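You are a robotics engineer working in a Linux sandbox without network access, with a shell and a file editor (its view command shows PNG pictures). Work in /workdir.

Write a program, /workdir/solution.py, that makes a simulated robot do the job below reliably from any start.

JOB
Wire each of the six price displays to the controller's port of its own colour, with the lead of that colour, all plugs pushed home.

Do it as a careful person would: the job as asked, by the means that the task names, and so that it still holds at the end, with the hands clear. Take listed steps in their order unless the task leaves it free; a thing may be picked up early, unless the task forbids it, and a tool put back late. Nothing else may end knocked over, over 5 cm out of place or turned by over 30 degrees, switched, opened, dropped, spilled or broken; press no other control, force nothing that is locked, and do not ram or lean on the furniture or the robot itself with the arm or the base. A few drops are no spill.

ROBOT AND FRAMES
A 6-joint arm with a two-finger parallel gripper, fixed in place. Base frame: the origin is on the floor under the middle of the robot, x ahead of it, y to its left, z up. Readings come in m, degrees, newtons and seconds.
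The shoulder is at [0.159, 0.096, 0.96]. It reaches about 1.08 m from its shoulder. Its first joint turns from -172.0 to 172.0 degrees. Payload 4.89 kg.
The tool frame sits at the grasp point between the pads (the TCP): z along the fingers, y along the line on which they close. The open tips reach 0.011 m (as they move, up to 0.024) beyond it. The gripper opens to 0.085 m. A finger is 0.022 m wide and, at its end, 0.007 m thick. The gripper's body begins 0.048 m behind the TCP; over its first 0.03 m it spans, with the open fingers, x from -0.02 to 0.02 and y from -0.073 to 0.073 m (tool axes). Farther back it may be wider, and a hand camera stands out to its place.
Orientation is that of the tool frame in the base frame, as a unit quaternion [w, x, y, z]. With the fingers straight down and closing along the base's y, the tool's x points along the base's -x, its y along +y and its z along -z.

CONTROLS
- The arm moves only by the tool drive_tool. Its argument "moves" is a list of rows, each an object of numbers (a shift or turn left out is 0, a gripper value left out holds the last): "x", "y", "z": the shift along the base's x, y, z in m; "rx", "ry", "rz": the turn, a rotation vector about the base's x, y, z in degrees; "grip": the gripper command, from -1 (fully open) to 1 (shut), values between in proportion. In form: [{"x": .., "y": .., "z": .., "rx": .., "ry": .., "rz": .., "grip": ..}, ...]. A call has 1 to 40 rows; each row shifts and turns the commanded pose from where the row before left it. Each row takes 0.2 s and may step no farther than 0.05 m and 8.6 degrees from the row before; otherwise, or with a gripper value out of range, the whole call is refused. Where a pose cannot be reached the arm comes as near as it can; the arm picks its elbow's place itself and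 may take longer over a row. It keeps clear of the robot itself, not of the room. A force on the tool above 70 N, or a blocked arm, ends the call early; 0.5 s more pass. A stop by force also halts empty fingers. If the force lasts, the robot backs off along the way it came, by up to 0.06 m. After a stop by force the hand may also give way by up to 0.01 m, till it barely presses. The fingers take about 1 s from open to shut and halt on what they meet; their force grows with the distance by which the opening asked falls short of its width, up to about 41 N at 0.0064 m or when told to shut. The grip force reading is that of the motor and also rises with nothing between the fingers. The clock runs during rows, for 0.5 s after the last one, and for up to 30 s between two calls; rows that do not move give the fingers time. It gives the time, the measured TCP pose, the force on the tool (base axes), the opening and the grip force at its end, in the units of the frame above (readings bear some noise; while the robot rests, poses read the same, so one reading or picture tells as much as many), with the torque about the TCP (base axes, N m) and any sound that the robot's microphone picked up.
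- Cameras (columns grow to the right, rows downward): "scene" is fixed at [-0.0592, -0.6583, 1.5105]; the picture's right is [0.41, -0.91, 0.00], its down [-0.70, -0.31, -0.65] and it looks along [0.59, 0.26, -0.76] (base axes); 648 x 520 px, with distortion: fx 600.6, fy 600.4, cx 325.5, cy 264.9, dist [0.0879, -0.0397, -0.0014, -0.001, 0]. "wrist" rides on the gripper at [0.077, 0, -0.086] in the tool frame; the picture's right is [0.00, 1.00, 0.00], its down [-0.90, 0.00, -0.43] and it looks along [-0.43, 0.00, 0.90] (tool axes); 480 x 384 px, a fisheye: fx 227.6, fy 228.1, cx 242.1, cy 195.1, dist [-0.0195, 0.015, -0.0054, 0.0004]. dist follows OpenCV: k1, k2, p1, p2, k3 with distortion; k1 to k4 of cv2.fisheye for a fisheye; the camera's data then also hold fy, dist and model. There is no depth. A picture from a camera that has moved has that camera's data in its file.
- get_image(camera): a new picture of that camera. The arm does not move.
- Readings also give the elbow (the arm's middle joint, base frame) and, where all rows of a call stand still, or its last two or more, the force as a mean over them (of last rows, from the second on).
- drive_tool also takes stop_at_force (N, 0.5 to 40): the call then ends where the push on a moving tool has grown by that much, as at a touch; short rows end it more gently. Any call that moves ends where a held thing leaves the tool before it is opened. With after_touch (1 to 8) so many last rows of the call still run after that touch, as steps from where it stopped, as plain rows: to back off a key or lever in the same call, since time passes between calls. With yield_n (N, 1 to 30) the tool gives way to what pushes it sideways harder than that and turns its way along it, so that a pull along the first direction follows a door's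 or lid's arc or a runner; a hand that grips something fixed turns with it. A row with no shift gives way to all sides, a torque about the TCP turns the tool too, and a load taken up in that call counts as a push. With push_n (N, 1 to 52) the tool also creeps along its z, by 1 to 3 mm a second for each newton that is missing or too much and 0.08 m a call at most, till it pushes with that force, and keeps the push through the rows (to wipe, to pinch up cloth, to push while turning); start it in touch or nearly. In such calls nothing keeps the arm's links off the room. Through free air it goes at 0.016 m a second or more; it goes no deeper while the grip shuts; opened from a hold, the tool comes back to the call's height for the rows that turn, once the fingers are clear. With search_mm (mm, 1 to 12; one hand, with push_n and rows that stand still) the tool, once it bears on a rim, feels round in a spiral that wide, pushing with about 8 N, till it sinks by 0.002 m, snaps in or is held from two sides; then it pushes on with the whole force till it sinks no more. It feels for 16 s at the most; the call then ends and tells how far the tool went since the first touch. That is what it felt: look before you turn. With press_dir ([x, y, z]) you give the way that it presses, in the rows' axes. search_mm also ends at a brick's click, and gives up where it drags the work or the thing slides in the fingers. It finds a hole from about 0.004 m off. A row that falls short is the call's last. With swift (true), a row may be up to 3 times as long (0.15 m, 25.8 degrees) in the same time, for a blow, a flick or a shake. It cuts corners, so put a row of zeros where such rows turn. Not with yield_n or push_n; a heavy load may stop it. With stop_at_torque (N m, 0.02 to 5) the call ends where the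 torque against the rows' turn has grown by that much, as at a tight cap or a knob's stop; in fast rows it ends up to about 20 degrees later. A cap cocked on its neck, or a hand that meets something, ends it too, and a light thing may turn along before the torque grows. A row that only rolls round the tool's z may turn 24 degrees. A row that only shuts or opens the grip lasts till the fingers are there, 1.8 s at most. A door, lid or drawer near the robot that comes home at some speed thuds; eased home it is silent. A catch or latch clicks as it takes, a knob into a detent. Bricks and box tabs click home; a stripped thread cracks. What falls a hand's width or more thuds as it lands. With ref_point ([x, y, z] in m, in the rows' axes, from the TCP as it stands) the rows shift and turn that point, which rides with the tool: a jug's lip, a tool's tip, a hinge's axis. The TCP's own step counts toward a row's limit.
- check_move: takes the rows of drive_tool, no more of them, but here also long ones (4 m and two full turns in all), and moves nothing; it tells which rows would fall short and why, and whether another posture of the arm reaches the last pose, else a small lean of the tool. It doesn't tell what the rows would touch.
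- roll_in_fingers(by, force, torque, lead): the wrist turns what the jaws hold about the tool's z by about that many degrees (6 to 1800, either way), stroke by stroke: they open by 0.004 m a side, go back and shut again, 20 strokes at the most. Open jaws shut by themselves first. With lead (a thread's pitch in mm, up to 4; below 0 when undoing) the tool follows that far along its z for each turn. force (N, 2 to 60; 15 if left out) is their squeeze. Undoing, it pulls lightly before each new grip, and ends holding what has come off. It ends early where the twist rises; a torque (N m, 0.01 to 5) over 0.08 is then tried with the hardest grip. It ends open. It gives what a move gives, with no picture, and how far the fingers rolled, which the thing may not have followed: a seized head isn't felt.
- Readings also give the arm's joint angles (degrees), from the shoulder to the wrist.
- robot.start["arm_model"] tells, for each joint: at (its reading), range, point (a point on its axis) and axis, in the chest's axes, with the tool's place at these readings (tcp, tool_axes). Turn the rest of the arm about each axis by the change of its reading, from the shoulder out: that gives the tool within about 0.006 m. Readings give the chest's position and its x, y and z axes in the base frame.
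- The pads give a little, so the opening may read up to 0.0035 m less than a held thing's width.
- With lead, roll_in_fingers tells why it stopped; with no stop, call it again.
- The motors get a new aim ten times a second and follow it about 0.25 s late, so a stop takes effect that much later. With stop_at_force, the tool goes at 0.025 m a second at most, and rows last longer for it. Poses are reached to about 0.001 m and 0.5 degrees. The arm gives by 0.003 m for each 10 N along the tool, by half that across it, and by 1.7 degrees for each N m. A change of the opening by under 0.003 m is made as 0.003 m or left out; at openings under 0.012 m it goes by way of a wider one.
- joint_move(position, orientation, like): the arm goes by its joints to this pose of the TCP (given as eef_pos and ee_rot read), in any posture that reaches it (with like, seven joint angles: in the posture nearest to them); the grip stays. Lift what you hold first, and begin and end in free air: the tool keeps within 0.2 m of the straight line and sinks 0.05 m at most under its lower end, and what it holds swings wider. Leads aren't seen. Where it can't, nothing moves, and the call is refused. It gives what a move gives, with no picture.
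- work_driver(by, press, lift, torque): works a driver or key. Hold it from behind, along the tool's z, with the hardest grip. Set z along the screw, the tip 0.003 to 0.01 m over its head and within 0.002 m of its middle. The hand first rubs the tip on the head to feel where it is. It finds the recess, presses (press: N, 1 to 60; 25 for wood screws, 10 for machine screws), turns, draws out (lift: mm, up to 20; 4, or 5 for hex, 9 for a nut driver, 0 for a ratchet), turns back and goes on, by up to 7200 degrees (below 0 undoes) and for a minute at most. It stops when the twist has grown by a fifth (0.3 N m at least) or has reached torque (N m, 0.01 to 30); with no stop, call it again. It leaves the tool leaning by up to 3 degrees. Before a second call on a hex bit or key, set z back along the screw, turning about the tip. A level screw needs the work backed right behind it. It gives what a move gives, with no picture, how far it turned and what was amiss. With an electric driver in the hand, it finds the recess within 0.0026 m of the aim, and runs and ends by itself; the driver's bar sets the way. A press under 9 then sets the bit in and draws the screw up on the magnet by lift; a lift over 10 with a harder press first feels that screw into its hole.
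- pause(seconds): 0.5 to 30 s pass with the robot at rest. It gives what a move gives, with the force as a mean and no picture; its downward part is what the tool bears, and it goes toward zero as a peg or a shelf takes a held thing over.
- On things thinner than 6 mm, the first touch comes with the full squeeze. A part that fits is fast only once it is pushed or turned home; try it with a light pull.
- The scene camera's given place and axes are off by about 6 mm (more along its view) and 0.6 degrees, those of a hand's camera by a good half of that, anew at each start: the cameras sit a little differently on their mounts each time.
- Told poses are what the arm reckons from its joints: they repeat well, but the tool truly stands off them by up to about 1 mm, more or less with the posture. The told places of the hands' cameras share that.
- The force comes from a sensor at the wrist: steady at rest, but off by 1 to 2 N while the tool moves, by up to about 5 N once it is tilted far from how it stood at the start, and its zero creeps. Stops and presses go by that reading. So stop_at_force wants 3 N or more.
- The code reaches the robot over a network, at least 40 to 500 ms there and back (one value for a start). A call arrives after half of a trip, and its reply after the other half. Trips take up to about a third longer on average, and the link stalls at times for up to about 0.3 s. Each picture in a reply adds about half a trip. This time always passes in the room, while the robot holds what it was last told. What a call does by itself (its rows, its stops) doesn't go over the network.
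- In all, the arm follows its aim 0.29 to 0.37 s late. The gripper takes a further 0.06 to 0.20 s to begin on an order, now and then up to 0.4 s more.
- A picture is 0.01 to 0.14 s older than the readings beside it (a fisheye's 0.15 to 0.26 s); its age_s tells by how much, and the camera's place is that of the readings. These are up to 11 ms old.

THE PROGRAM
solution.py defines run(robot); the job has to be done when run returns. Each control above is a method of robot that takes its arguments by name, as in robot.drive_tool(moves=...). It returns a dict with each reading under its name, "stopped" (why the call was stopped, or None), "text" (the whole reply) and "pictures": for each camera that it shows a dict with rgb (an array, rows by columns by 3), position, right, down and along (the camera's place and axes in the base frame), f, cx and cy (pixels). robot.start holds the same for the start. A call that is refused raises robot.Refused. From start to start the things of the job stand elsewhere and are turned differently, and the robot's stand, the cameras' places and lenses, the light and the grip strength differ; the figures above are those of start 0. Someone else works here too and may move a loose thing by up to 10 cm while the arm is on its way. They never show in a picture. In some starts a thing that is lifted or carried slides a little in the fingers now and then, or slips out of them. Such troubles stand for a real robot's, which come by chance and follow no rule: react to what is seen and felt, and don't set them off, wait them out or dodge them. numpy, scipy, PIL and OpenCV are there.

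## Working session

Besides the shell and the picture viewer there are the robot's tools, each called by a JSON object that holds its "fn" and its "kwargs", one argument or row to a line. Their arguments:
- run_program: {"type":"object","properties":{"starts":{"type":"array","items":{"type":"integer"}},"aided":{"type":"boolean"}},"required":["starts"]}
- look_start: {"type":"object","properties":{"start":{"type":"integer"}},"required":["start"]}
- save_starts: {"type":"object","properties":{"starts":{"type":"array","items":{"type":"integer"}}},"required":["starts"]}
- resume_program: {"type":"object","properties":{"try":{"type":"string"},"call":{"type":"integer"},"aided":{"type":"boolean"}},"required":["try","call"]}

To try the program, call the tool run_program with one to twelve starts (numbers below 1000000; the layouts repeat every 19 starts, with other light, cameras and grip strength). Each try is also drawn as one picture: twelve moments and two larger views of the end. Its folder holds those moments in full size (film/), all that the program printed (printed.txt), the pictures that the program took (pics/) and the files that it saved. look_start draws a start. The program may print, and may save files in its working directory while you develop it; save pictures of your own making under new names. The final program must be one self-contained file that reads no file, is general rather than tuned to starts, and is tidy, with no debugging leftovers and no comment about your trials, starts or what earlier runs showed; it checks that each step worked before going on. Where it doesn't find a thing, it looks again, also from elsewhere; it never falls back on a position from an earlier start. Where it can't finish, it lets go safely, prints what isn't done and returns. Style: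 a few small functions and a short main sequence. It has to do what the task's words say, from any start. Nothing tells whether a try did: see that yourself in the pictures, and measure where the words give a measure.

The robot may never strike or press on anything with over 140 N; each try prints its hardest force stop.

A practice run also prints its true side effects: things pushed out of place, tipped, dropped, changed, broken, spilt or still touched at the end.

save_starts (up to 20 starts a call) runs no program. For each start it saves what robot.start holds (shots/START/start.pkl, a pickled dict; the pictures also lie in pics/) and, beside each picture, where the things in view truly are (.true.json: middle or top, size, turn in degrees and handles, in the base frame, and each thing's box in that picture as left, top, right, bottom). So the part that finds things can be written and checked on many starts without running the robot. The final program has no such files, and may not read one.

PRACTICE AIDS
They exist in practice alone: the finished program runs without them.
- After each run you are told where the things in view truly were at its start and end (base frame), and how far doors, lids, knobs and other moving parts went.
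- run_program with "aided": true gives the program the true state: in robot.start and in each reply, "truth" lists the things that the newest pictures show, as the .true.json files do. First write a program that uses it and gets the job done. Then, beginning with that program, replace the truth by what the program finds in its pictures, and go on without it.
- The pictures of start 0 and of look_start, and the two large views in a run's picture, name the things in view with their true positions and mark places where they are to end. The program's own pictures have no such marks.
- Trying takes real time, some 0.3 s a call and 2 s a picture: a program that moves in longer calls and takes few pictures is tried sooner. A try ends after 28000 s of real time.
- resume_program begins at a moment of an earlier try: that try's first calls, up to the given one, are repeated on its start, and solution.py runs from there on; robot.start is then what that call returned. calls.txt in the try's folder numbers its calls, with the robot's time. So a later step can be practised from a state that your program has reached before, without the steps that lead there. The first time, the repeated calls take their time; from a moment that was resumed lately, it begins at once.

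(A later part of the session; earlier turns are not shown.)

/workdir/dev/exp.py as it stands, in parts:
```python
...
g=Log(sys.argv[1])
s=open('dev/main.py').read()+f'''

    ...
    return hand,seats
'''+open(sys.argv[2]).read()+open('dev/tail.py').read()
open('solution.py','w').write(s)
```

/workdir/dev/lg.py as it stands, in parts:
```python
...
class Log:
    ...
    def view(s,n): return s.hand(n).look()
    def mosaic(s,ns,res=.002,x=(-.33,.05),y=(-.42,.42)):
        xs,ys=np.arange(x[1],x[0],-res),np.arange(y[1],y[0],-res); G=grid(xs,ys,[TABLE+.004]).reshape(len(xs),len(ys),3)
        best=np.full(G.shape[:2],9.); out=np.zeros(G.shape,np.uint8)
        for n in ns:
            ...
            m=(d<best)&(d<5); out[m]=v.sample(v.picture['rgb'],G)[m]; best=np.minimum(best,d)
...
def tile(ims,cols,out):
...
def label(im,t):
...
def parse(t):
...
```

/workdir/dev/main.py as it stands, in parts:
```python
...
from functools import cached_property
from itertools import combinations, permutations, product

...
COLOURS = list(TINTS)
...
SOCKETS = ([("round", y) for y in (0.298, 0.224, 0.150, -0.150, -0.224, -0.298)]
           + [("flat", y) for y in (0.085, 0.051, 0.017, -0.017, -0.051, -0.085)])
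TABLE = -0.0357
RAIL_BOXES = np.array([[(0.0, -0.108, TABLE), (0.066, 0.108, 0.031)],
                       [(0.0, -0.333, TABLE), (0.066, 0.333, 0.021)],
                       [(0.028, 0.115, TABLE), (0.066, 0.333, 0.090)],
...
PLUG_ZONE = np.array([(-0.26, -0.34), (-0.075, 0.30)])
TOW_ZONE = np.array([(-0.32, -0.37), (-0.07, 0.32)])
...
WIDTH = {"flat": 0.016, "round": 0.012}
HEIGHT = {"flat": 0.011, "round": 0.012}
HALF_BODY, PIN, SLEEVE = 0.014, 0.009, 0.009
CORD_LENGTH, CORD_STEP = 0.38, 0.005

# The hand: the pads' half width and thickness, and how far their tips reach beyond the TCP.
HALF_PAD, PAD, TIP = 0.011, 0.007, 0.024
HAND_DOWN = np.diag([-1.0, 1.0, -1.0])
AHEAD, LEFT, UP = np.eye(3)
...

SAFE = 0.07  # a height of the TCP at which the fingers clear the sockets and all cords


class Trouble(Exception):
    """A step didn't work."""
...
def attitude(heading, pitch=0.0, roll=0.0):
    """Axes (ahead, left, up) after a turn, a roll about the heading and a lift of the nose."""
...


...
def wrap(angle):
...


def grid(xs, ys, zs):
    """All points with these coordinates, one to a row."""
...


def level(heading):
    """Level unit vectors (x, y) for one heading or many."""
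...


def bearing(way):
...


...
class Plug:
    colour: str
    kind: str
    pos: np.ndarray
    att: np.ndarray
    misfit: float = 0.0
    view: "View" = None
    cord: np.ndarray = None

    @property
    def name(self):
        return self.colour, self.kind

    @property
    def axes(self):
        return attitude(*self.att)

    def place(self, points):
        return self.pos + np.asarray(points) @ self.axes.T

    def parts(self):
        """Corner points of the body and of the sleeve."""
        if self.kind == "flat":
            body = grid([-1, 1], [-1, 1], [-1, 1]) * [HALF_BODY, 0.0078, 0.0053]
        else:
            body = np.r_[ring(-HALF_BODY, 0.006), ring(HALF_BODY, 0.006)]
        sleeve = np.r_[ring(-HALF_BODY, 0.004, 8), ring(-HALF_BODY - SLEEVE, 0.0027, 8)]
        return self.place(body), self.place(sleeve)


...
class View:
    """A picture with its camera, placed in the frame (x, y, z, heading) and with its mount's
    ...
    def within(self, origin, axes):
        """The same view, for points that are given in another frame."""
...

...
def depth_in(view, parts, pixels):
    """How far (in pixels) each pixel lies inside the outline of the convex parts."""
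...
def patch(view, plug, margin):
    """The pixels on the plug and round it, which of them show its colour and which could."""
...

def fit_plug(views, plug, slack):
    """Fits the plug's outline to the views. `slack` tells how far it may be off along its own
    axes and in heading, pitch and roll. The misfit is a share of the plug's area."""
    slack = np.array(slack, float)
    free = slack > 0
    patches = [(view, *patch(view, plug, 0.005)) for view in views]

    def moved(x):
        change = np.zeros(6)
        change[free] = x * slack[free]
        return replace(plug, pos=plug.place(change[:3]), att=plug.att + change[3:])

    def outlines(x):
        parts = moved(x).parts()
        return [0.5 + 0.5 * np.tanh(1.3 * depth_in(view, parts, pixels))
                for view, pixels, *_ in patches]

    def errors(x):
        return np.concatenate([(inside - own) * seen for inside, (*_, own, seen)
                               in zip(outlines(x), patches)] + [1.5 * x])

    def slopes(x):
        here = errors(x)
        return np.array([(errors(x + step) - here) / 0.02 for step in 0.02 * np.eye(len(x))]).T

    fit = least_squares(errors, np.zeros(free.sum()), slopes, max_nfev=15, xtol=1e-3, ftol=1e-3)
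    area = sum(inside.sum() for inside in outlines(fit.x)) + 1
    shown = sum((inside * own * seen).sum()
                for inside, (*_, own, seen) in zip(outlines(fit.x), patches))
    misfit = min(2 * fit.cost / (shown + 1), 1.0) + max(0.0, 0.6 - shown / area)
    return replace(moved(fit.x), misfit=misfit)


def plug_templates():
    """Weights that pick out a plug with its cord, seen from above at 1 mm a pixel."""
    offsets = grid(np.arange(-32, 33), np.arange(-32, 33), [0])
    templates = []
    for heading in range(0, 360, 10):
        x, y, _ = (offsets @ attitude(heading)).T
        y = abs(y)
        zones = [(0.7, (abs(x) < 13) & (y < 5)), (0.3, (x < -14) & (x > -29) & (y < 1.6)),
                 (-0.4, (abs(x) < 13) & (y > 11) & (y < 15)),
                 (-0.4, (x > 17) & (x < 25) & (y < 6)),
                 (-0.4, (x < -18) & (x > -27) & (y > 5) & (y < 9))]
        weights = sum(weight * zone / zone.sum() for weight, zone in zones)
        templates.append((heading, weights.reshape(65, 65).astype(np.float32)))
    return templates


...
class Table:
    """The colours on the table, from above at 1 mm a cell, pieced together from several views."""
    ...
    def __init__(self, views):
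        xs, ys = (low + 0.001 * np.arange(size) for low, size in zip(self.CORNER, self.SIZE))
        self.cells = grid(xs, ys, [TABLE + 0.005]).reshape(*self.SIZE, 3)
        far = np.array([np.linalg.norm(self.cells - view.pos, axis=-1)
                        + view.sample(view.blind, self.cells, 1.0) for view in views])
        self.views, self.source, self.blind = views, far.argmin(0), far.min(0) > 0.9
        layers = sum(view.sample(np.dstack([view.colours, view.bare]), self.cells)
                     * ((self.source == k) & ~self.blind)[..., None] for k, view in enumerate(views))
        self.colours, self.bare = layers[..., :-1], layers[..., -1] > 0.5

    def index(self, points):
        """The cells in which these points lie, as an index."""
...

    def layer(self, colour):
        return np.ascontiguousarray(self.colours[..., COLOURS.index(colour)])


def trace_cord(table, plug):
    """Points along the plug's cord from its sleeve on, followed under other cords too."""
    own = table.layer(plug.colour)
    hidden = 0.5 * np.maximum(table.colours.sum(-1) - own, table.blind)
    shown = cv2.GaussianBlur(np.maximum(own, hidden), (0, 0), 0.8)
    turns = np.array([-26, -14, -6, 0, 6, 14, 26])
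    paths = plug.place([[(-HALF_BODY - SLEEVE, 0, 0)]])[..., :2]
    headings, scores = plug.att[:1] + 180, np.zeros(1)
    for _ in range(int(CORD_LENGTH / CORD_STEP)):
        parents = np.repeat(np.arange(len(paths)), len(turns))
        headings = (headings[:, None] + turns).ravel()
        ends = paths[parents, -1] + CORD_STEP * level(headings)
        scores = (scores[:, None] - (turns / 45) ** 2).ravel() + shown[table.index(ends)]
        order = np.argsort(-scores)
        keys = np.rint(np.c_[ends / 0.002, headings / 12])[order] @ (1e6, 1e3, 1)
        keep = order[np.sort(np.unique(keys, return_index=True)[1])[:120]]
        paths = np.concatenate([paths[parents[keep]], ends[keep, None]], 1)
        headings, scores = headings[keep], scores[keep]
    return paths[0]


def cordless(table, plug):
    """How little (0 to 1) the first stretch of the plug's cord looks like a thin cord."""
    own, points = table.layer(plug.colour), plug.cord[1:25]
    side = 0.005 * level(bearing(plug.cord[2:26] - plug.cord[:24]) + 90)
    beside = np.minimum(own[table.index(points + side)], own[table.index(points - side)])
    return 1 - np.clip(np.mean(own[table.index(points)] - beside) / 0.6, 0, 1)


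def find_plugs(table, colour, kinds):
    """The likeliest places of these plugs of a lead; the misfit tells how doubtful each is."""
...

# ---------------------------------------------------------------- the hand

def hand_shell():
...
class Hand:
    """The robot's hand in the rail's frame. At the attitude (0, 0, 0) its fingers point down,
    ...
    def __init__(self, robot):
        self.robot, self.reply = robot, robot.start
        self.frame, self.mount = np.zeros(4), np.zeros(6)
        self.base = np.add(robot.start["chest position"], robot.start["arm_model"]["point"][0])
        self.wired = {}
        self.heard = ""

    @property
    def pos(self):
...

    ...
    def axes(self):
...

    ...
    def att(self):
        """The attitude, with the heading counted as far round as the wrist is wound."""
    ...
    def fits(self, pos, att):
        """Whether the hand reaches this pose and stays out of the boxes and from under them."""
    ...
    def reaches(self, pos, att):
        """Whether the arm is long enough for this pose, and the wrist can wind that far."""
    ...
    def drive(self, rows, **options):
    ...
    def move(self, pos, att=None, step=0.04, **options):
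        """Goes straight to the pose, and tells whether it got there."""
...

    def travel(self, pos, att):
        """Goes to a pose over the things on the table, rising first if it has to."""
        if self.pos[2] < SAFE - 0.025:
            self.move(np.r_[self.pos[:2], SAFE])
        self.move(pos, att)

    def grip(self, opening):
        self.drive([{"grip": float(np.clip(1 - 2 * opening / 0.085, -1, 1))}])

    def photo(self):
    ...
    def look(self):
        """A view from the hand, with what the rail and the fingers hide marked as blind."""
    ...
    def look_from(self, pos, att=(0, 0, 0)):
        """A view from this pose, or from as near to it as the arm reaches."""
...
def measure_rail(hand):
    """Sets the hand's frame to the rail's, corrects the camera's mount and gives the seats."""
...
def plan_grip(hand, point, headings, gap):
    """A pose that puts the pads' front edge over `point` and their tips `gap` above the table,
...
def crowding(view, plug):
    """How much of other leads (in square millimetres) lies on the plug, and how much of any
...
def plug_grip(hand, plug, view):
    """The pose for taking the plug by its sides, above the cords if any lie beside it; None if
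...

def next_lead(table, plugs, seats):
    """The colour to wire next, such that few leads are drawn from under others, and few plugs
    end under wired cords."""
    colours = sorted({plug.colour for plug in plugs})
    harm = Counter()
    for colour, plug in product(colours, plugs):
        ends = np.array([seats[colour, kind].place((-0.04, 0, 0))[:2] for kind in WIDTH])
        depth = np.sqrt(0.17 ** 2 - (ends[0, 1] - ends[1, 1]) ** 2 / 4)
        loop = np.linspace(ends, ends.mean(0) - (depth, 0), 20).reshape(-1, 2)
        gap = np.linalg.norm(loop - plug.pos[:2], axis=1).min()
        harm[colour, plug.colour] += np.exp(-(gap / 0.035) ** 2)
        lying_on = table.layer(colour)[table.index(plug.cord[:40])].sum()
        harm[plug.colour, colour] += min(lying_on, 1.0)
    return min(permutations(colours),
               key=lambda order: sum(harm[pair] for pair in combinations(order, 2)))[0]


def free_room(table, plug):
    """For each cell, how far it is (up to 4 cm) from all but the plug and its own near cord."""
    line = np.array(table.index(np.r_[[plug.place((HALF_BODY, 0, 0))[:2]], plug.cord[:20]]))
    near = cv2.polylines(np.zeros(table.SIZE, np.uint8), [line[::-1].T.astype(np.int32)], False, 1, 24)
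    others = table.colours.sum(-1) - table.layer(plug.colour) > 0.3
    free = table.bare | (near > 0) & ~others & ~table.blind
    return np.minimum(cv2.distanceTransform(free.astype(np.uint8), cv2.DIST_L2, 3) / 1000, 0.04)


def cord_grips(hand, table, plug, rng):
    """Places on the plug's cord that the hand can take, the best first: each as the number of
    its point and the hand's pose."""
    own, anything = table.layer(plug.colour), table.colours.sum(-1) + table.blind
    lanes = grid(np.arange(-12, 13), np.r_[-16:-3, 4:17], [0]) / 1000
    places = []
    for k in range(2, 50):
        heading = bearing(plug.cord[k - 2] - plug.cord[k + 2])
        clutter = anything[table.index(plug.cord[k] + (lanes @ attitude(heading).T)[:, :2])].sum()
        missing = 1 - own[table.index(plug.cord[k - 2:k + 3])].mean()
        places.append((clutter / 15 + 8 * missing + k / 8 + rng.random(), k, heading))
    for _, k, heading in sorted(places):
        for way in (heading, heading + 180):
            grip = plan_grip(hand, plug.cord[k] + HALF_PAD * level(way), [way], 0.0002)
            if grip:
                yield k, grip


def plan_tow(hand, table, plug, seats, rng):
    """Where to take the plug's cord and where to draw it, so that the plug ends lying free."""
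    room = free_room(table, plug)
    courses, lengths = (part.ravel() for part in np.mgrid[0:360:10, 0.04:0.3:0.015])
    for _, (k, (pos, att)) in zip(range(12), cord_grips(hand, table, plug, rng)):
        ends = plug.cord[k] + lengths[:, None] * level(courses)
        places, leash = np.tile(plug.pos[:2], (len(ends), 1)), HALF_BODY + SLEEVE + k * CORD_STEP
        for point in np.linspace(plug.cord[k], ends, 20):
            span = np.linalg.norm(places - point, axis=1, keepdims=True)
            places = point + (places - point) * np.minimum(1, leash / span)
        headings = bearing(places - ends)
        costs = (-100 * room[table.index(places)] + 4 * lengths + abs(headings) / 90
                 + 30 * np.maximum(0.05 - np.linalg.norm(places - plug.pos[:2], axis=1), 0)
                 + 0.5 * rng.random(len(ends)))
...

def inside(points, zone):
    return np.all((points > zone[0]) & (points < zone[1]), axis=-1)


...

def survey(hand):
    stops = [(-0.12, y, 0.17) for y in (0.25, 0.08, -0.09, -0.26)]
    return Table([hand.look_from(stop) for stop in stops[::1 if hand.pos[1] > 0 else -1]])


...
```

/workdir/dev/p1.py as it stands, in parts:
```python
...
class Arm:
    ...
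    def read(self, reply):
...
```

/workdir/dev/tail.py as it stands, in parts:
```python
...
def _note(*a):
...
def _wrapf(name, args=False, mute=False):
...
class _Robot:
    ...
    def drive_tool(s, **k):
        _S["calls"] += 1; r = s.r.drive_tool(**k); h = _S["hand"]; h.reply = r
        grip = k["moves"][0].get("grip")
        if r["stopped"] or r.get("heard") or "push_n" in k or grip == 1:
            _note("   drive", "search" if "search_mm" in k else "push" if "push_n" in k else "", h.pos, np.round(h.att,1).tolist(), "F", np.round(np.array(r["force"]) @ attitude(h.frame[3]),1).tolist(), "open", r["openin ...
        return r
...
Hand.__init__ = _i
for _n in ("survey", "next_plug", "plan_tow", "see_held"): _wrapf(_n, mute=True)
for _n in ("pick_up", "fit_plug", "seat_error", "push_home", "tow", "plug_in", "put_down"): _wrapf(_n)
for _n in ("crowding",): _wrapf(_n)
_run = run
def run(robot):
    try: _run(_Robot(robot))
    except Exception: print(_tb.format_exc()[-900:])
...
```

View /workdir/v/a.png

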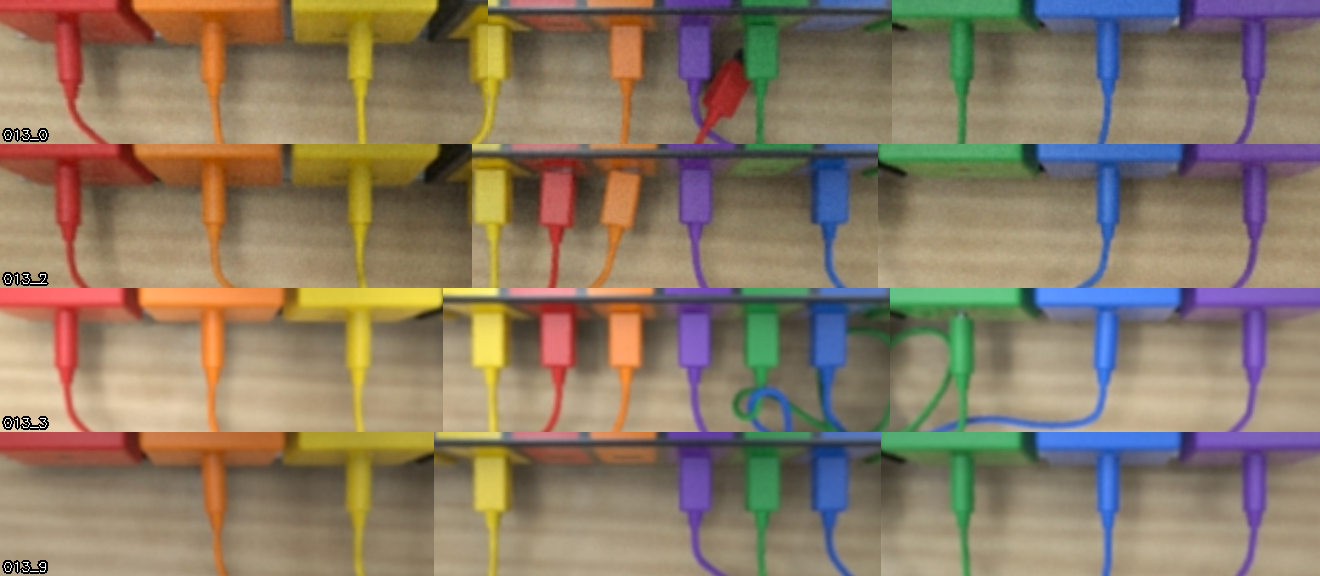

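```bash
cd /workdir && python3 - <<'E'
import re
s=open('dev/main.py').read()
old=s[s.index('def fit_plug('):s.index('def plug_templates(')]
new='''def fit_plug(views, plug, slack):
    """Fits the plug's outline, blurred outward or inward as need be, to the views. `slack` tells
    how far it may be off along its own axes and in heading, pitch and roll. The misfit is a
    share of the plug's area."""
    slack = np.array(slack, float)
    free = slack > 0
    patches = [(view, *patch(view, plug, 0.005)) for view in views]

    def moved(x):
        change = np.zeros(6)
        change[free] = x[1:] * slack[free]
        return replace(plug, pos=plug.place(change[:3]), att=plug.att + change[3:])

    def outlines(x):
        parts = moved(x).parts()
        return [0.5 + 0.5 * np.tanh(1.3 * (depth_in(view, parts, pixels) + 0.6 * np.tanh(x[0])))
                for view, pixels, *_ in patches]

    def errors(x):
        return np.concatenate([(inside - own) * seen for inside, (*_, own, seen)
                               in zip(outlines(x), patches)] + [1.5 * x])

    def slopes(x):
        here = errors(x)
        return np.array([(errors(x + step) - here) / 0.02 for step in 0.02 * np.eye(len(x))]).T

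    fit = least_squares(errors, np.zeros(free.sum() + 1), slopes, max_nfev=15, xtol=1e-3, ftol=1e-3)
    area = sum(inside.sum() for inside in outlines(fit.x)) + 1
    shown = sum((inside * own * seen).sum()
                for inside, (*_, own, seen) in zip(outlines(fit.x), patches))
    misfit = min(2 * fit.cost / (shown + 1), 1.0) + max(0.0, 0.6 - shown / area)
    return replace(moved(fit.x), misfit=misfit)


'''
open('dev/main_old013.py','w').write(s)
open('dev/main.py','w').write(s.replace(old,new))
E
cat > dev/t4.py <<'E'
import sys,pickle; sys.path.insert(0,'dev')
from lg import *
seats={(c,k):Plug(c,k,np.array([-HALF_BODY,y,0]),np.zeros(3)) for c,(k,y) in zip([dict((c[0],c) for c in COLOURS)[x] for x in "roygbpyropgb"],SOCKETS)}
for d in ('013_0','013_2','013_3','013_9'):
    g=Log(d); N=sorted(g.L)[-7:-4]; V=[g.view(n) for n in N]; out=[]
    for s in seats.values():
        i=int(np.argmin([abs(v.pos[1]-s.pos[1]) for v in V])); f=fit_plug([V[i]],s,(.003,.001,0,5,0,0))
        out.append(f'{s.colour[0]}{s.kind[0]} {1000*(f.pos[0]+HALF_BODY):.1f} {f.att[0]:.0f} m{f.misfit:.2f}')
    print(d,' | '.join(out))
E
python3 dev/t4.py; grep -n "mean" runs/0*/printed.txt | head -3 | cut -c1-600
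```

```text
013_0 rr -0.2 3 m0.04 | or 0.3 -0 m0.03 | yr 0.2 0 m0.04 | gr 0.7 -0 m0.03 | br 0.4 0 m0.02 | pr 0.7 -1 m0.02 | yf 0.6 -0 m0.02 | rf 7.8 -1 m1.60 | of 0.7 0 m0.03 | pf 0.3 1 m0.03 | gf 1.0 0 m0.03 | bf 6.2 1 m1.60
013_2 rr 0.3 1 m0.03 | or 0.5 0 m0.03 | yr 0.1 -0 m0.03 | gr 5.1 -1 m1.60 | br 0.4 -1 m0.02 | pr 0.5 0 m0.03 | yf 0.3 0 m0.03 | rf -0.7 -4 m0.03 | of -1.1 -10 m0.09 | pf 0.5 0 m0.02 | gf 7.1 1 m1.60 | bf 0.4 -1 m0.03
013_3 rr -0.1 0 m0.02 | or -0.1 0 m0.02 | yr -0.0 -1 m0.03 | gr -2.5 1 m0.09 | br 0.4 -4 m0.03 | pr -0.0 -0 m0.02 | yf 0.5 1 m0.03 | rf 0.8 -1 m0.03 | of 0.5 -1 m0.04 | pf 0.9 -0 m0.02 | gf 0.4 -1 m0.02 | bf 0.4 -2 m0.03
013_9 rr 5.6 -0 m1.60 | or -0.1 3 m0.04 | yr 0.2 0 m0.03 | gr 0.1 1 m0.03 | br 0.3 -0 m0.02 | pr 0.1 -0 m0.02 | yf 0.7 -1 m0.03 | rf 7.3 0 m1.60 | of 6.7 1 m1.60 | pf 0.9 0 m0.03 | gf 0.6 -1 m0.02 | bf 0.3 -0 m0.03
runs/003_start0/printed.txt:6:mean force: [-1.25, -1.15, 0.11]
runs/005_start0/printed.txt:5:mean force: [-1.07, -0.85, -0.13]
runs/005_start0/printed.txt:42:mean force: [-2.27, 31.24, 5.38]
```

```bash
cd /workdir && python3 - <<'E'
s=open('dev/main.py').read()
def rep(a,b,new):
    global s
    i=s.index(a); j=s.index(b,i) if b else len(s); s=s[:i]+new+s[j:]
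def sub(a,b):
    global s
    assert s.count(a)==1,(a,s.count(a)); s=s.replace(a,b)
sub('def fit_plug(views, plug, slack):\n    """Fits the plug\'s outline, blurred outward or inward as need be, to the views. `slack` tells\n    how far it may be off along its own axes and in heading, pitch and roll. The misfit is a\n    share of the plug\'s area."""',
 'def fit_plug(views, plug, slack, blur=0.0):\n    """Fits the plug\'s outline to the views. `slack` tells how far it may be off along its own\n    axes and in heading, pitch and roll, and `blur` by how many pixels its edge may be shifted.\n    The misfit is a share of the plug\'s area."""')
sub('0.6 * np.tanh(x[0])','blur * np.tanh(x[0])')
rep('def trace_cord(','def cordless(','''def trace_cord(table, plug):
    """Points along the plug's cord from its sleeve on, followed under other cords too."""
    own = table.layer(plug.colour)
    hidden = 0.5 * np.maximum(table.colours.sum(-1) - own, table.blind)
    shown = cv2.GaussianBlur(np.maximum(own, hidden), (0, 0), 0.8)
    turns = np.array([-26, -14, -6, 0, 6, 14, 26])
    paths = table.seen_at(plug.place((-HALF_BODY - SLEEVE, 0, 0)))[None, None]
    headings, scores = plug.att[:1] + 180, np.zeros(1)
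    for _ in range(int(CORD_LENGTH / CORD_STEP)):
        parents = np.repeat(np.arange(len(paths)), len(turns))
        headings = (headings[:, None] + turns).ravel()
        ends = paths[parents, -1] + CORD_STEP * level(headings)
        scores = (scores[:, None] - (turns / 45) ** 2).ravel() + shown[table.index(ends)]
        order = np.argsort(-scores)
        keys = np.rint(np.c_[ends / 0.002, headings / 12])[order] @ (1e6, 1e3, 1)
        keep = order[np.sort(np.unique(keys, return_index=True)[1])[:120]]
        paths = np.concatenate([paths[parents[keep]], ends[keep, None]], 1)
        headings, scores = headings[keep], scores[keep]
    return paths[0]


''')
sub('''    def layer(self, colour):''','''    def seen_at(self, point):
        """Where (x, y) a point that may be above the table shows."""
        camera = self.views[self.source[self.index(point)]].pos
        return (camera + (point - camera) * (LYING - camera[2]) / (point[2] - camera[2]))[:2]

    def layer(self, colour):''')
sub('[TABLE + 0.005]).reshape','[LYING]).reshape')
sub('TABLE = -0.0357\n','TABLE = -0.0357\nLYING = TABLE + 0.005  # about the height of the things that lie on it\n')
sub('''# ---------------------------------------------------------------- the hand
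''','''def far_end(table, twin, kind):
    """A guess at a hidden plug: it lies where the cord from its twin ends."""
    cord = trace_cord(table, twin)[::-1]
    heading = bearing(cord[0] - cord[2])
    pos = np.r_[cord[0] + (HALF_BODY + SLEEVE) * level(heading), LYING]
    return Plug(twin.colour, kind, pos, np.array([heading, 0, 0]), 1.0, table.views[0], cord)


def loose_plugs(table, colour, wired):
    """Those plugs of a lead that aren't wired, as they are seen or else guessed."""
    kinds = [kind for kind in WIDTH if (colour, kind) not in wired]
    found = sorted(find_plugs(table, colour, kinds), key=lambda plug: plug.misfit)
    known = [plug for plug in [*wired.values(), *found] if plug.colour == colour]
    plugs = {plug.kind: plug for plug in found if plug.misfit < 0.6 or plug is known[0]}
    return [plugs.get(kind) or far_end(table, known[0], kind) for kind in kinds if known]


# ---------------------------------------------------------------- the hand
''')
sub('''        self.wired = {}
        self.heard = ""
''','''        self.wired, self.heard = {}, ""
        self.idle_force, self.pull_limit = np.zeros(3), GENTLE
''')
sub('''    @property
    def boxes(self):''','''    @property
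    def force(self):
        """The force on the hand, along its own axes."""
        return self.reply["force"] @ attitude(self.frame[3]) @ self.axes

    @property
    def boxes(self):''')
sub('''    def travel(self, pos, att):''','''    def ease(self, pos, att=None, stride=0.01):
        """Goes to the pose stride by stride, and tells whether it got there. Where a cord begins
        to pull, it goes back two strides instead."""
        start, goal = np.r_[self.pos, self.att], np.r_[pos, self.att if att is None else att]
        count = int(max(np.linalg.norm((goal - start)[:3]) / stride, abs(goal - start)[3:].max() / 15))
        poses = np.linspace(start, goal, count + 2)
        for k, pose in enumerate(poses[1:]):
            self.move(pose[:3], pose[3:], stop_at_force=self.pull_limit + 2.5)
            if self.reply["stopped"] or np.linalg.norm(self.force - self.idle_force) > self.pull_limit:
                self.move(*np.split(poses[max(k - 1, 0)], 2), step=0.005)
                return False
        return np.linalg.norm(pos - self.pos) < 0.003

    def travel(self, pos, att):''')
sub('''SAFE = 0.07  # a height of the TCP at which the fingers clear the sockets and all cords
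''','''SAFE = 0.07  # a height of the TCP at which the fingers clear the sockets and all cords
HIGH = 0.16  # the height from which the table is surveyed
GENTLE = 1.5  # a pull, in newtons, that draws no plug out of its socket
''')
rep('def next_lead(','def free_room(','''def next_lead(table, plugs, seats):
    """The colour to wire next, such that few leads are drawn from under others, and few plugs
    end under wired cords."""
    colours = sorted({plug.colour for plug in plugs})
    harm = Counter()
    for colour, plug in product(colours, plugs):
        ends = np.array([seats[colour, kind].place((-0.04, 0, 0))[:2] for kind in WIDTH])
        depth = np.sqrt(0.17 ** 2 - (ends[0, 1] - ends[1, 1]) ** 2 / 4)
        loop = np.linspace(ends, ends.mean(0) - (depth, 0), 20).reshape(-1, 2)
        gap = np.linalg.norm(loop - plug.pos[:2], axis=1).min()
        harm[colour, plug.colour] += np.exp(-(gap / 0.035) ** 2)
        line = np.linspace(plug.cord[:38], plug.cord[1:39], 5, endpoint=False)
        body = plug.place(grid(np.arange(-23, 14) / 1000, [0], [0]))
        lying_on = sum(table.layer(colour)[table.index(points)].sum() for points in (line, body))
        harm[plug.colour, colour] += min(lying_on / 4, 2.0)
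    return min(permutations(colours),
               key=lambda order: sum(harm[pair] for pair in combinations(order, 2)))[0]


''')
rep('def free_room(','def inside(','''def free_room(table, plug):
    """For each cell, how far it is (up to 3 cm) from all but the plug and its own near cord."""
    line = np.array(table.index(np.r_[[plug.place((HALF_BODY, 0, 0))[:2]], plug.cord[:25]]))
    near = cv2.polylines(np.zeros(table.SIZE, np.uint8), [line[::-1].T.astype(np.int32)], False, 1, 24)
    others = table.colours.sum(-1) - table.layer(plug.colour) > 0.3
    free = table.bare | (near > 0) & ~others & ~table.blind
    return np.minimum(cv2.distanceTransform(free.astype(np.uint8), cv2.DIST_L2, 3) / 1000, 0.03)


def cord_grips(hand, table, plug, rng):
    """Places on the plug's cord that the hand can take, the best first: each as its cost, the
    number of its point and the hand's pose."""
    own, anything = table.layer(plug.colour), table.colours.sum(-1) + table.blind
    lanes = grid(np.arange(-14, 15), np.r_[-16:-3, 4:17], [0]) / 1000
    places = []
    for k in range(2, 56):
        heading = bearing(plug.cord[k - 2] - plug.cord[k + 2])
        clutter = anything[table.index(plug.cord[k] + (lanes @ attitude(heading).T)[:, :2])].sum()
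        missing = 1 - own[table.index(plug.cord[k - 2:k + 3])].mean()
        places.append((clutter / 15 + 8 * missing + k / 12 + rng.random(), k, heading))
    for cost, k, heading in sorted(places):
        for way in (heading, heading + 180):
            grip = plan_grip(hand, plug.cord[k] + HALF_PAD * level(way), [way], 0.0002)
            if grip:
                yield cost, k, grip
                break


def tow_costs(table, plug, k, ends, room):
    """For drawing the cord's point k to each of the ends: where the plug would come to lie, its
    heading there, and a cost that is low for a short pull along the cord onto free room."""
    way, leash = ends - plug.cord[k], HALF_BODY + SLEEVE + k * CORD_STEP
    places, path = np.tile(plug.pos[:2], (len(ends), 1)), np.linspace(plug.cord[k], ends, 20)
    for point in path:
        span = np.linalg.norm(places - point, axis=1, keepdims=True)
        places = point + (places - point) * np.minimum(1, leash / span)
    headings, lengths = bearing(places - ends), np.linalg.norm(way, axis=1)
    free = np.mean([room[table.index(places + x * level(headings))] for x in (-0.015, 0, 0.015)], 0)
    others = cv2.blur(table.colours.sum(-1) - table.layer(plug.colour), (25, 25))
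    costs = (-150 * free + lengths * (8 + 60 * others[table.index(path)].mean(0))
             + abs(wrap(bearing(way) - bearing(plug.cord[k] - plug.pos[:2]))) / 45
             + 15 * np.maximum(np.linalg.norm(ends - plug.cord[k + 16], axis=1) - 0.08, 0)
             + 100 * np.maximum(0.04 - np.linalg.norm(places - plug.pos[:2], axis=1), 0))
    return places, headings, costs


def plan_tow(hand, table, plug, rng):
    """The hand's pose for taking the plug's cord, and the place to draw it to."""
    room, plans = free_room(table, plug), []
    courses, lengths = (part.ravel() for part in np.mgrid[0:360:10, 0.03:0.2:0.01])
    for cost, k, (pos, att) in islice(cord_grips(hand, table, plug, rng), 12):
        ways = lengths[:, None] * level(courses)
        places, headings, costs = tow_costs(table, plug, k, plug.cord[k] + ways, room)
        costs += cost + rng.random(len(costs)) + 5 * ~inside(places, PLUG_ZONE)
        allowed = inside(plug.cord[k] + ways, TOW_ZONE)
        for twin in (seat for seat in hand.wired.values() if seat.colour == plug.colour):
            allowed &= (np.linalg.norm(plug.cord[k] + ways - twin.place((-0.04, 0, 0))[:2], axis=1)
                        < CORD_LENGTH - k * CORD_STEP - 0.04)
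        plans += [(costs[j], pos, att, np.r_[ways[j], 0], places[j], headings[j])
                  for j in np.flatnonzero(allowed)]
    for _, pos, att, way, place, heading in sorted(plans, key=lambda plan: plan[0])[:300]:
        if (all(hand.fits(pos + share * way, att) for share in (0.5, 1))
                and plan_grip(hand, place + 0.02 * level(heading), [heading], 0.001)):
            return pos, att, pos + way
    raise Trouble("its cord can't be taken either")


''')
sub('from itertools import combinations, permutations, product','from itertools import combinations, islice, permutations, product')
rep('def survey(',None,'''def look_along(hand, x, ys, z, att=(0, 0, 0)):
    """Views from a row of places along the rail, beginning at the nearer end."""
    ys = sorted(ys, reverse=bool(hand.pos[1] > 0))
    return [hand.look_from((x, y, z), att) for y in ys]


def survey(hand):
    return Table(look_along(hand, -0.105, (0.25, 0.08, -0.09, -0.26), HIGH, (0, -10, 0)))


def close_on(hand, pos, att, short):
    """Lowers the fingers gently to the pose, or to at most `short` above it, and shuts them."""
    hand.move(pos + 0.05 * UP, att)
    hand.idle_force = hand.force
    if hand.ease(pos + 0.015 * UP, att, 0.02):
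        hand.move(pos, att, step=0.004, stop_at_force=3.5)
    if hand.pos[2] > pos[2] + short:
        raise Trouble("the fingers came down on something")
    hand.grip(0)


def let_go(hand):
    """Opens the fingers and lifts them clear, minding any cord that clings to them."""
    hand.grip(max(hand.opening + 0.007, 0.018))
    for _ in range(4):
        if hand.ease(np.r_[hand.pos[:2], max(hand.pos[2], SAFE)] - 0.008 * AHEAD, stride=0.02):
            hand.grip(OPEN)
            if hand.ease(np.r_[hand.pos[:2], HIGH], stride=0.025):
                return
        hand.pull_limit += 1.5
    hand.move(np.r_[hand.pos[:2], HIGH])
    hand.grip(OPEN)


def tow(hand, table, plug, rng):
    """Draws the plug by its cord to where it lies free."""
    pos, att, end = plan_tow(hand, table, plug, rng)
    hand.grip(0.016)
    hand.travel(pos + 0.07 * UP, att)
    close_on(hand, pos, att, 0.003)
    if not 0.001 < hand.opening < 0.005:
        raise Trouble("the fingers missed its cord")
    if hand.ease(pos + 0.014 * UP):
        hand.ease(end + 0.014 * UP, stride=0.008)
    hand.move(np.r_[hand.pos[:2], pos[2] + 0.005], step=0.005, stop_at_force=3.5)


def held_kind(hand):
    """The kind of plug that the fingers hold by its sides, told by their opening; or None."""
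    return next((kind for kind, (low, high) in SQUEEZED.items() if low < hand.opening < high), None)


def topple(hand, rng):
    """Leans the hand over, so that a flat plug that stood on its edge drops onto its face."""
    tip = hand.pos - TIP * hand.axes[:, 2] + 0.02 * UP
    for roll in rng.permutation((45, -45)):
        att = hand.att + (0, 0, roll)
        pos = tip + TIP * attitude(*att)[:, 2]
        if hand.fits(pos, att) and hand.ease(hand.pos + 0.02 * UP):
            upright = hand.pos, hand.att
            hand.ease(pos, att)
            hand.grip(0.02)
            hand.ease(upright[0] + 0.02 * UP, upright[1])
            return


def pick_up(hand, plug, rng):
    """Takes the plug by its sides, and gives its pose in the hand's frame."""
    pos, att = plug_grip(hand, plug, plug.view)
    hand.grip(WIDTH[plug.kind] + 0.007)
    hand.travel(pos + 0.05 * UP, att)
    view = hand.look()
    propped = crowding(view, plug)[1] > 10
    plug = fit_plug([plug.view, view], plug, (0.003, 0.003, 0.001 * propped, 6, 3 * propped, 0))
    grip = plug_grip(hand, plug, view)
    if grip is None:
        raise Trouble("from close by it doesn't lie free")
    close_on(hand, *grip, 0.003)
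    if 0.01 < hand.opening < SQUEEZED["round"][0]:
        topple(hand, rng)
        raise Trouble("it stood on its edge")
    kind = held_kind(hand)
    if kind is None or (plug.colour, kind) in hand.wired:
        raise Trouble("the fingers don't hold it by its sides")
    return replace(plug, kind=kind, pos=(plug.pos - hand.pos) @ hand.axes * [1, 0, 1],
                   att=np.array([0, plug.att[1] - hand.att[1], 0]))


def see_held(hand, held):
    """The held plug's pose as the camera sees it. Its tilt shows poorly, so only a large change
    of that is believed."""
    if held_kind(hand) != held.kind:
        raise Trouble("it has slipped")
    view = View(hand.photo(), hand.frame, hand.mount).within(hand.pos, hand.axes)
    shifted = fit_plug([view], held, (0.004, 0.002, 0, 0, 0, 0))
    tilted = fit_plug([view], shifted, (0.004, 0.002, 0, 0, 8, 0))
    held = tilted if abs(tilted.att[1] - held.att[1]) > 8 else shifted
    if held.misfit > 0.35 or not -30 < held.att[1] < 2 or not -0.002 < held.pos[0] < 0.012:
        raise Trouble("it sits badly in the fingers")
    return held


def pose_for(hand, held, seat, offset):
    """The hand's pose that sets the held plug level, at this offset from its seat. Where the arm
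    is too short for that, it leans to the side about a round plug."""
    for roll in (0, 10, 20, 30, -10, -20, -30, 0) if seat.kind == "round" else (0,):
        att = np.array([0, -held.att[1], roll])
        pos = seat.pos - attitude(*att) @ held.pos
        if hand.reaches(pos + 0.02 * UP, att):
            break
    return pos + offset, att


def push(hand, held, dip=0, **options):
    """Pushes the held plug ahead while dipping its nose, and tells whether it snapped in."""
    turn = attitude(hand.frame[3])
    pin = turn @ hand.axes @ held.place((HALF_BODY + 0.006, 0, 0))
    row = dict(zip(("rx", "ry"), (np.sign(dip) * turn[:2, 1]).tolist()))
    hand.drive([row] * 4, push_n=22, press_dir=turn[:, 0].tolist(), ref_point=pin.tolist(), **options)
    return "snap" in str(hand.reply.get("heard"))


def push_home(hand, held):
    """Feels for the hole and pushes, rocking the plug if it jams. Tells whether it snapped in."""
    if push(hand, held, search_mm=5):
        return True
    entered = (hand.pos + hand.axes @ held.pos)[0] > -HALF_BODY - PIN + 0.0005
    return entered and any(push(hand, held, dip) for dip in (1, 1, -1, -1, -1, -1, -1))


def carry(hand, pos, att=None):
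    if not hand.ease(pos, att, 0.015):
        raise Trouble("its cord is caught")


def plug_in(hand, held, seat):
    """Carries the held plug to its socket and pushes it home."""
    carry(hand, hand.pos + hand.axes @ (-0.012, 0, 0.007))
    carry(hand, np.r_[hand.pos[:2], 0.05])
    for _ in range(2):
        carry(hand, *pose_for(hand, held, seat, (-0.1, 0, 0.025)))
        held = see_held(hand, held)
        carry(hand, *pose_for(hand, held, seat, (-0.019, 0, 0.02)))
        carry(hand, *pose_for(hand, held, seat, (-PIN - 0.005, 0, 0)))
        if push_home(hand, held):
            hand.wired[seat.name] = seat
            return
        hand.move(hand.pos - 0.02 * AHEAD, step=0.005)
    raise Trouble("it doesn't go in")


def put_down(hand, table, plug):
    """Lays what the fingers hold on a free spot near by."""
    if hand.opening < 0.002 or hand.reply["finger_force"] < 10 or hand.pos[2] < 0:
        return
    costs = np.linalg.norm(table.cells - hand.pos, axis=-1) - 4 * free_room(table, plug)
    costs[~inside(table.cells[..., :2], PLUG_ZONE)] = 9
    grip = plan_grip(hand, table.cells.reshape(-1, 3)[costs.argmin()], [0], 0.003)
    if grip:
        hand.ease(np.r_[grip[0][:2], max(hand.pos[2], 0.03)], grip[1], 0.015)
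    hand.move(np.r_[hand.pos[:2], TABLE + TIP + 0.004], step=0.005, stop_at_force=3.5)


def inspect(hand):
    """Looks at the wired plugs, forgets those that are gone and gives those that aren't home."""
    seats, hand.wired, hand.heard = hand.wired, {}, ""
    views = look_along(hand, 0.04, (0.275, 0.165, 0.055, -0.055, -0.165, -0.275), 0.135)
    proud = []
    for seat in seats.values():
        nearest = sorted(views, key=lambda view: abs(view.pos[1] - seat.pos[1]))[:2]
        plug = fit_plug(nearest, seat, (0.003, 0.001, 0, 5, 0, 0), blur=0.6)
        if plug.misfit < 0.6:
            hand.wired[seat.name] = seat
            if plug.pos[0] < seat.pos[0] - 0.0004 or abs(plug.att[0]) > 5:
                proud.append(plug)
    return proud


def press_again(hand, plug):
    """Takes hold of a plug that stands out of its socket, and pushes it home."""
    seat = hand.wired[plug.name]
    held = replace(seat, pos=np.array([0.002, 0, -0.016]), att=np.array([0, -5, 0]))
    pos, att = pose_for(hand, held, seat, (min(plug.pos[0] - seat.pos[0], 0), 0, 0))
    hand.grip(WIDTH[plug.kind] + 0.009)
    hand.travel(pos + (-0.03, 0, HIGH - 0.03), att)
    close_on(hand, pos, att, 0.003)
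    if held_kind(hand) != plug.kind:
        raise Trouble("the fingers don't hold it by its sides")
    push(hand, held)


def attempt(hand, plug, step):
    """Does the step and lets go, whether or not it worked; tells which."""
    try:
        step()
        return True
    except Trouble as trouble:
        print(*plug.name, "plug:", trouble)
        return False
    finally:
        let_go(hand)


def check_sockets(hand):
    """Sees to it that the wired plugs are home; gives those that wouldn't go."""
    proud = inspect(hand)
    for _ in range(3):
        for plug in proud:
            hand.pull_limit = GENTLE + 1
            attempt(hand, plug, lambda: press_again(hand, plug))
        proud = proud and inspect(hand)
    return proud


def next_plug(hand, table, seats):
    """The plug to wire next: that of a lead begun, or else the handier one of the best lead."""
    todo = {colour for colour, kind in seats if (colour, kind) not in hand.wired}
    begun = todo & {colour for colour, _ in hand.wired}
    plugs = [plug for colour in sorted(begun or todo) for plug in loose_plugs(table, colour, hand.wired)]
    if not plugs:
        raise Trouble("no plug is in sight")
    colour = next_lead(table, plugs, seats)
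    return min((plug for plug in plugs if plug.colour == colour),
               key=lambda plug: (plug_grip(hand, plug, plug.view) is None, plug.misfit > 0.6, plug.kind))


def wire(hand, table, plug, seats, rng):
    held = pick_up(hand, plug, rng)
    try:
        plug_in(hand, held, seats[held.name])
    except Trouble:
        put_down(hand, table, plug)
        raise


def wire_all(hand, seats):
    rng, tries, failed = np.random.default_rng(0), Counter(), np.zeros(3)
    hand.grip(OPEN)
    while len(hand.wired) < len(seats) and tries.total() < 36:
        table = survey(hand)
        plug = next_plug(hand, table, seats)
        hand.pull_limit = GENTLE + 0.5 * max(tries[plug.name] - 2, 0)
        tries[plug.name] += 1
        if np.linalg.norm(plug.pos - failed) < 0.005 or not plug_grip(hand, plug, plug.view):
            failed = np.zeros(3)
            attempt(hand, plug, lambda: tow(hand, table, plug, rng))
        elif not attempt(hand, plug, lambda: wire(hand, table, plug, seats, rng)):
            failed = plug.pos
        if "pop" in hand.heard or len(hand.wired) == len(seats):
            check_sockets(hand)


def run(robot):
    hand = Hand(robot)
    try:
        seats = measure_rail(hand)
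        wire_all(hand, seats)
        survey(hand)
    except Trouble as trouble:
        print("Stopped:", trouble)
    todo = [name for name in product(COLOURS, WIDTH) if name not in hand.wired]
    if todo:
        print("Not plugged in:", ", ".join(f"{colour} {kind} plug" for colour, kind in todo))
''')
sub('''HEIGHT = {"flat": 0.011, "round": 0.012}
''','''SQUEEZED = {"flat": (0.0148, 0.0168), "round": (0.01095, 0.0127)}  # the opening that holds each
''')
sub('HALF_PAD, PAD, TIP = 0.011, 0.007, 0.024','HALF_PAD, TIP, OPEN = 0.011, 0.024, 0.085')
sub("# The hand: the pads' half width and thickness, and how far their tips reach beyond the TCP.","# The hand: the pads' half width, how far their tips reach beyond the TCP, and how wide it opens.")
sub('1 - 2 * opening / 0.085','1 - 2 * opening / OPEN')
open('dev/main.py','w').write(s)

t=open('dev/tail.py').read()
t=t.replace('''for _n in ("survey", "next_plug", "plan_tow", "see_held"): _wrapf(_n, mute=True)
for _n in ("pick_up", "fit_plug", "seat_error", "push_home", "tow", "plug_in", "put_down"): _wrapf(_n)''','''for _n in ("survey", "next_plug", "plan_tow", "see_held"): _wrapf(_n, mute=True)
for _n in ("pick_up", "fit_plug", "inspect", "press_again", "topple", "push_home", "tow", "plug_in", "put_down"): _wrapf(_n)
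_ease = Hand.ease
def _e(s, pos, att=None, stride=0.01):
    _S["pulls"] = []; r = _ease(s, pos, att, stride); _note("   ease", "ok" if r else "CAUGHT", s.pos, f"lim{s.pull_limit}", " ".join(f"{x:.1f}" for x in _S["pulls"])); return r
Hand.ease = _e''')
t=t.replace('''        grip = k["moves"][0].get("grip")''','''        grip = k["moves"][0].get("grip"); _S.setdefault("pulls", []).append(np.linalg.norm(h.force - h.idle_force))''')
open('dev/tail.py','w').write(t)
E
python3 -V; cat > dev/t3.py <<'E'
# offline: plugs, cords and tow plans on a logged survey.  t3.py run:call ...
import sys,time; sys.path.insert(0,'dev')
from lg import *
ims=[]
for a in sys.argv[1:]:
    d,n=a.split(':'); g=Log(d); n=int(n); ns=[m for m in sorted(g.L) if m<=n][-4:]
    seats={(c,k):Plug(c,k,np.array([-HALF_BODY,y,0]),np.zeros(3)) for c,(k,y) in zip([dict((c[0],c) for c in COLOURS)[x] for x in "roygbpyropgb"],SOCKETS)}
    wired={}; last=None
    for l in g.lines:
        if l and int(l.split('|')[0])<=n:
            if 'pick_up ->' in l: last=parse(l).name
            if 'snap' in l: wired[last]=seats[last]
            if 'WIRED' in l: wired={k:v for k,v in seats.items() if k[0][0]+k[1][0] in l.split('WIRED')[1].split()}
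    V=[]
    for m in ns: h=g.hand(m); h.wired=wired; V.append(h.look())
    t=time.time(); T=Table(V); res=.0012; X=(-.34,.02); Y=(-.39,.39); im=g.mosaic(ns,res,X,Y)
    px=lambda P:np.rint(np.c_[(Y[1]-np.asarray(P)[:,1])/res,(X[1]-np.asarray(P)[:,0])/res]).astype(np.int32)
    out=[]; plugs=[]
    for c in COLOURS:
        ks=[k for k in WIDTH if (c,k) not in wired]
        for p in loose_plugs(T,c,wired) if ks else []:
            plugs.append(p); gr=plug_grip(h,p,p.view); out.append(f'{c[0]}{p.kind[0]} {p.misfit:.2f} {np.round(crowding(p.view,p)).astype(int).tolist()} {"-" if gr is None else gr[1][1]}')
            cv2.polylines(im,[cv2.convexHull(px(p.parts()[0]))],True,(255,255,255) if gr else (0,0,0),1)
            for q in px(p.cord[:40]): cv2.circle(im,tuple(map(int,q)),1,(0,0,0) if p.kind=='flat' else (255,255,255),-1)
            if gr is None:
              for seed in range(3):
                try:
                    s_,_,e_=plan_tow(h,T,p,np.random.default_rng(seed)); A=px([s_,e_])
                    cv2.arrowedLine(im,tuple(map(int,A[0])),tuple(map(int,A[1])),(255,0,255),1,tipLength=.08)
                except Trouble as e: out[-1]+=' notow'
    print(a,round(time.time()-t,1),next_lead(T,plugs,seats) if plugs else '','|',', '.join(out)); ims.append(label(im,a))
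tile(ims,2,'v/a.png')
E
python3 dev/t3.py 013_0:139 013_0:284 013_2:139 013_2:279 013_3:271 013_9:249 013_9:289 013_0:156
```

```text
Python 3.13.15
013_0:139 4.3 blue | of 0.11 [0, 0] 26.0, or 0.11 [0, 16] 5.0, yf 0.10 [5, 51] 5.0, yr 0.06 [0, 0] 5.0, gf 0.03 [0, 0] 5.0, gr 0.04 [0, 0] 5.0, br 0.03 [0, 0] -
013_0:284 4.5 orange | of 0.11 [0, 0] -, yf 1.00 [2, 77] -, yr 0.18 [0, 96] 5.0, gf 0.13 [132, 112] -, gr 0.04 [0, 5] 5.0
013_2:139 4.4 orange | or 0.08 [0, 0] -, yf 0.04 [0, 0] 5.0, yr 0.03 [0, 0] 5.0, gf 0.05 [0, 0] 5.0, gr 0.05 [0, 0] 5.0, pf 0.04 [4, 65] 5.0, pr 0.05 [0, 0] 5.0
013_2:279 1.9 purple | pf 0.23 [138, 198] -, pr 0.21 [0, 65] 5.0
013_3:271 1.7 green | gf 0.12 [33, 28] -
013_9:249 2.3 red | rf 0.08 [100, 0] -, rr 0.34 [188, 179] -
013_9:289 1.8 red | rr 1.00 [77, 126] -
013_0:156 4.5 orange | of 0.11 [0, 0] -, or 0.15 [0, 19] 5.0, yf 0.19 [0, 70] 5.0, yr 0.08 [0, 123] 5.0, gf 0.05 [48, 99] -, gr 0.03 [0, 0] 5.0, br 0.04 [0, 117] 5.0
```

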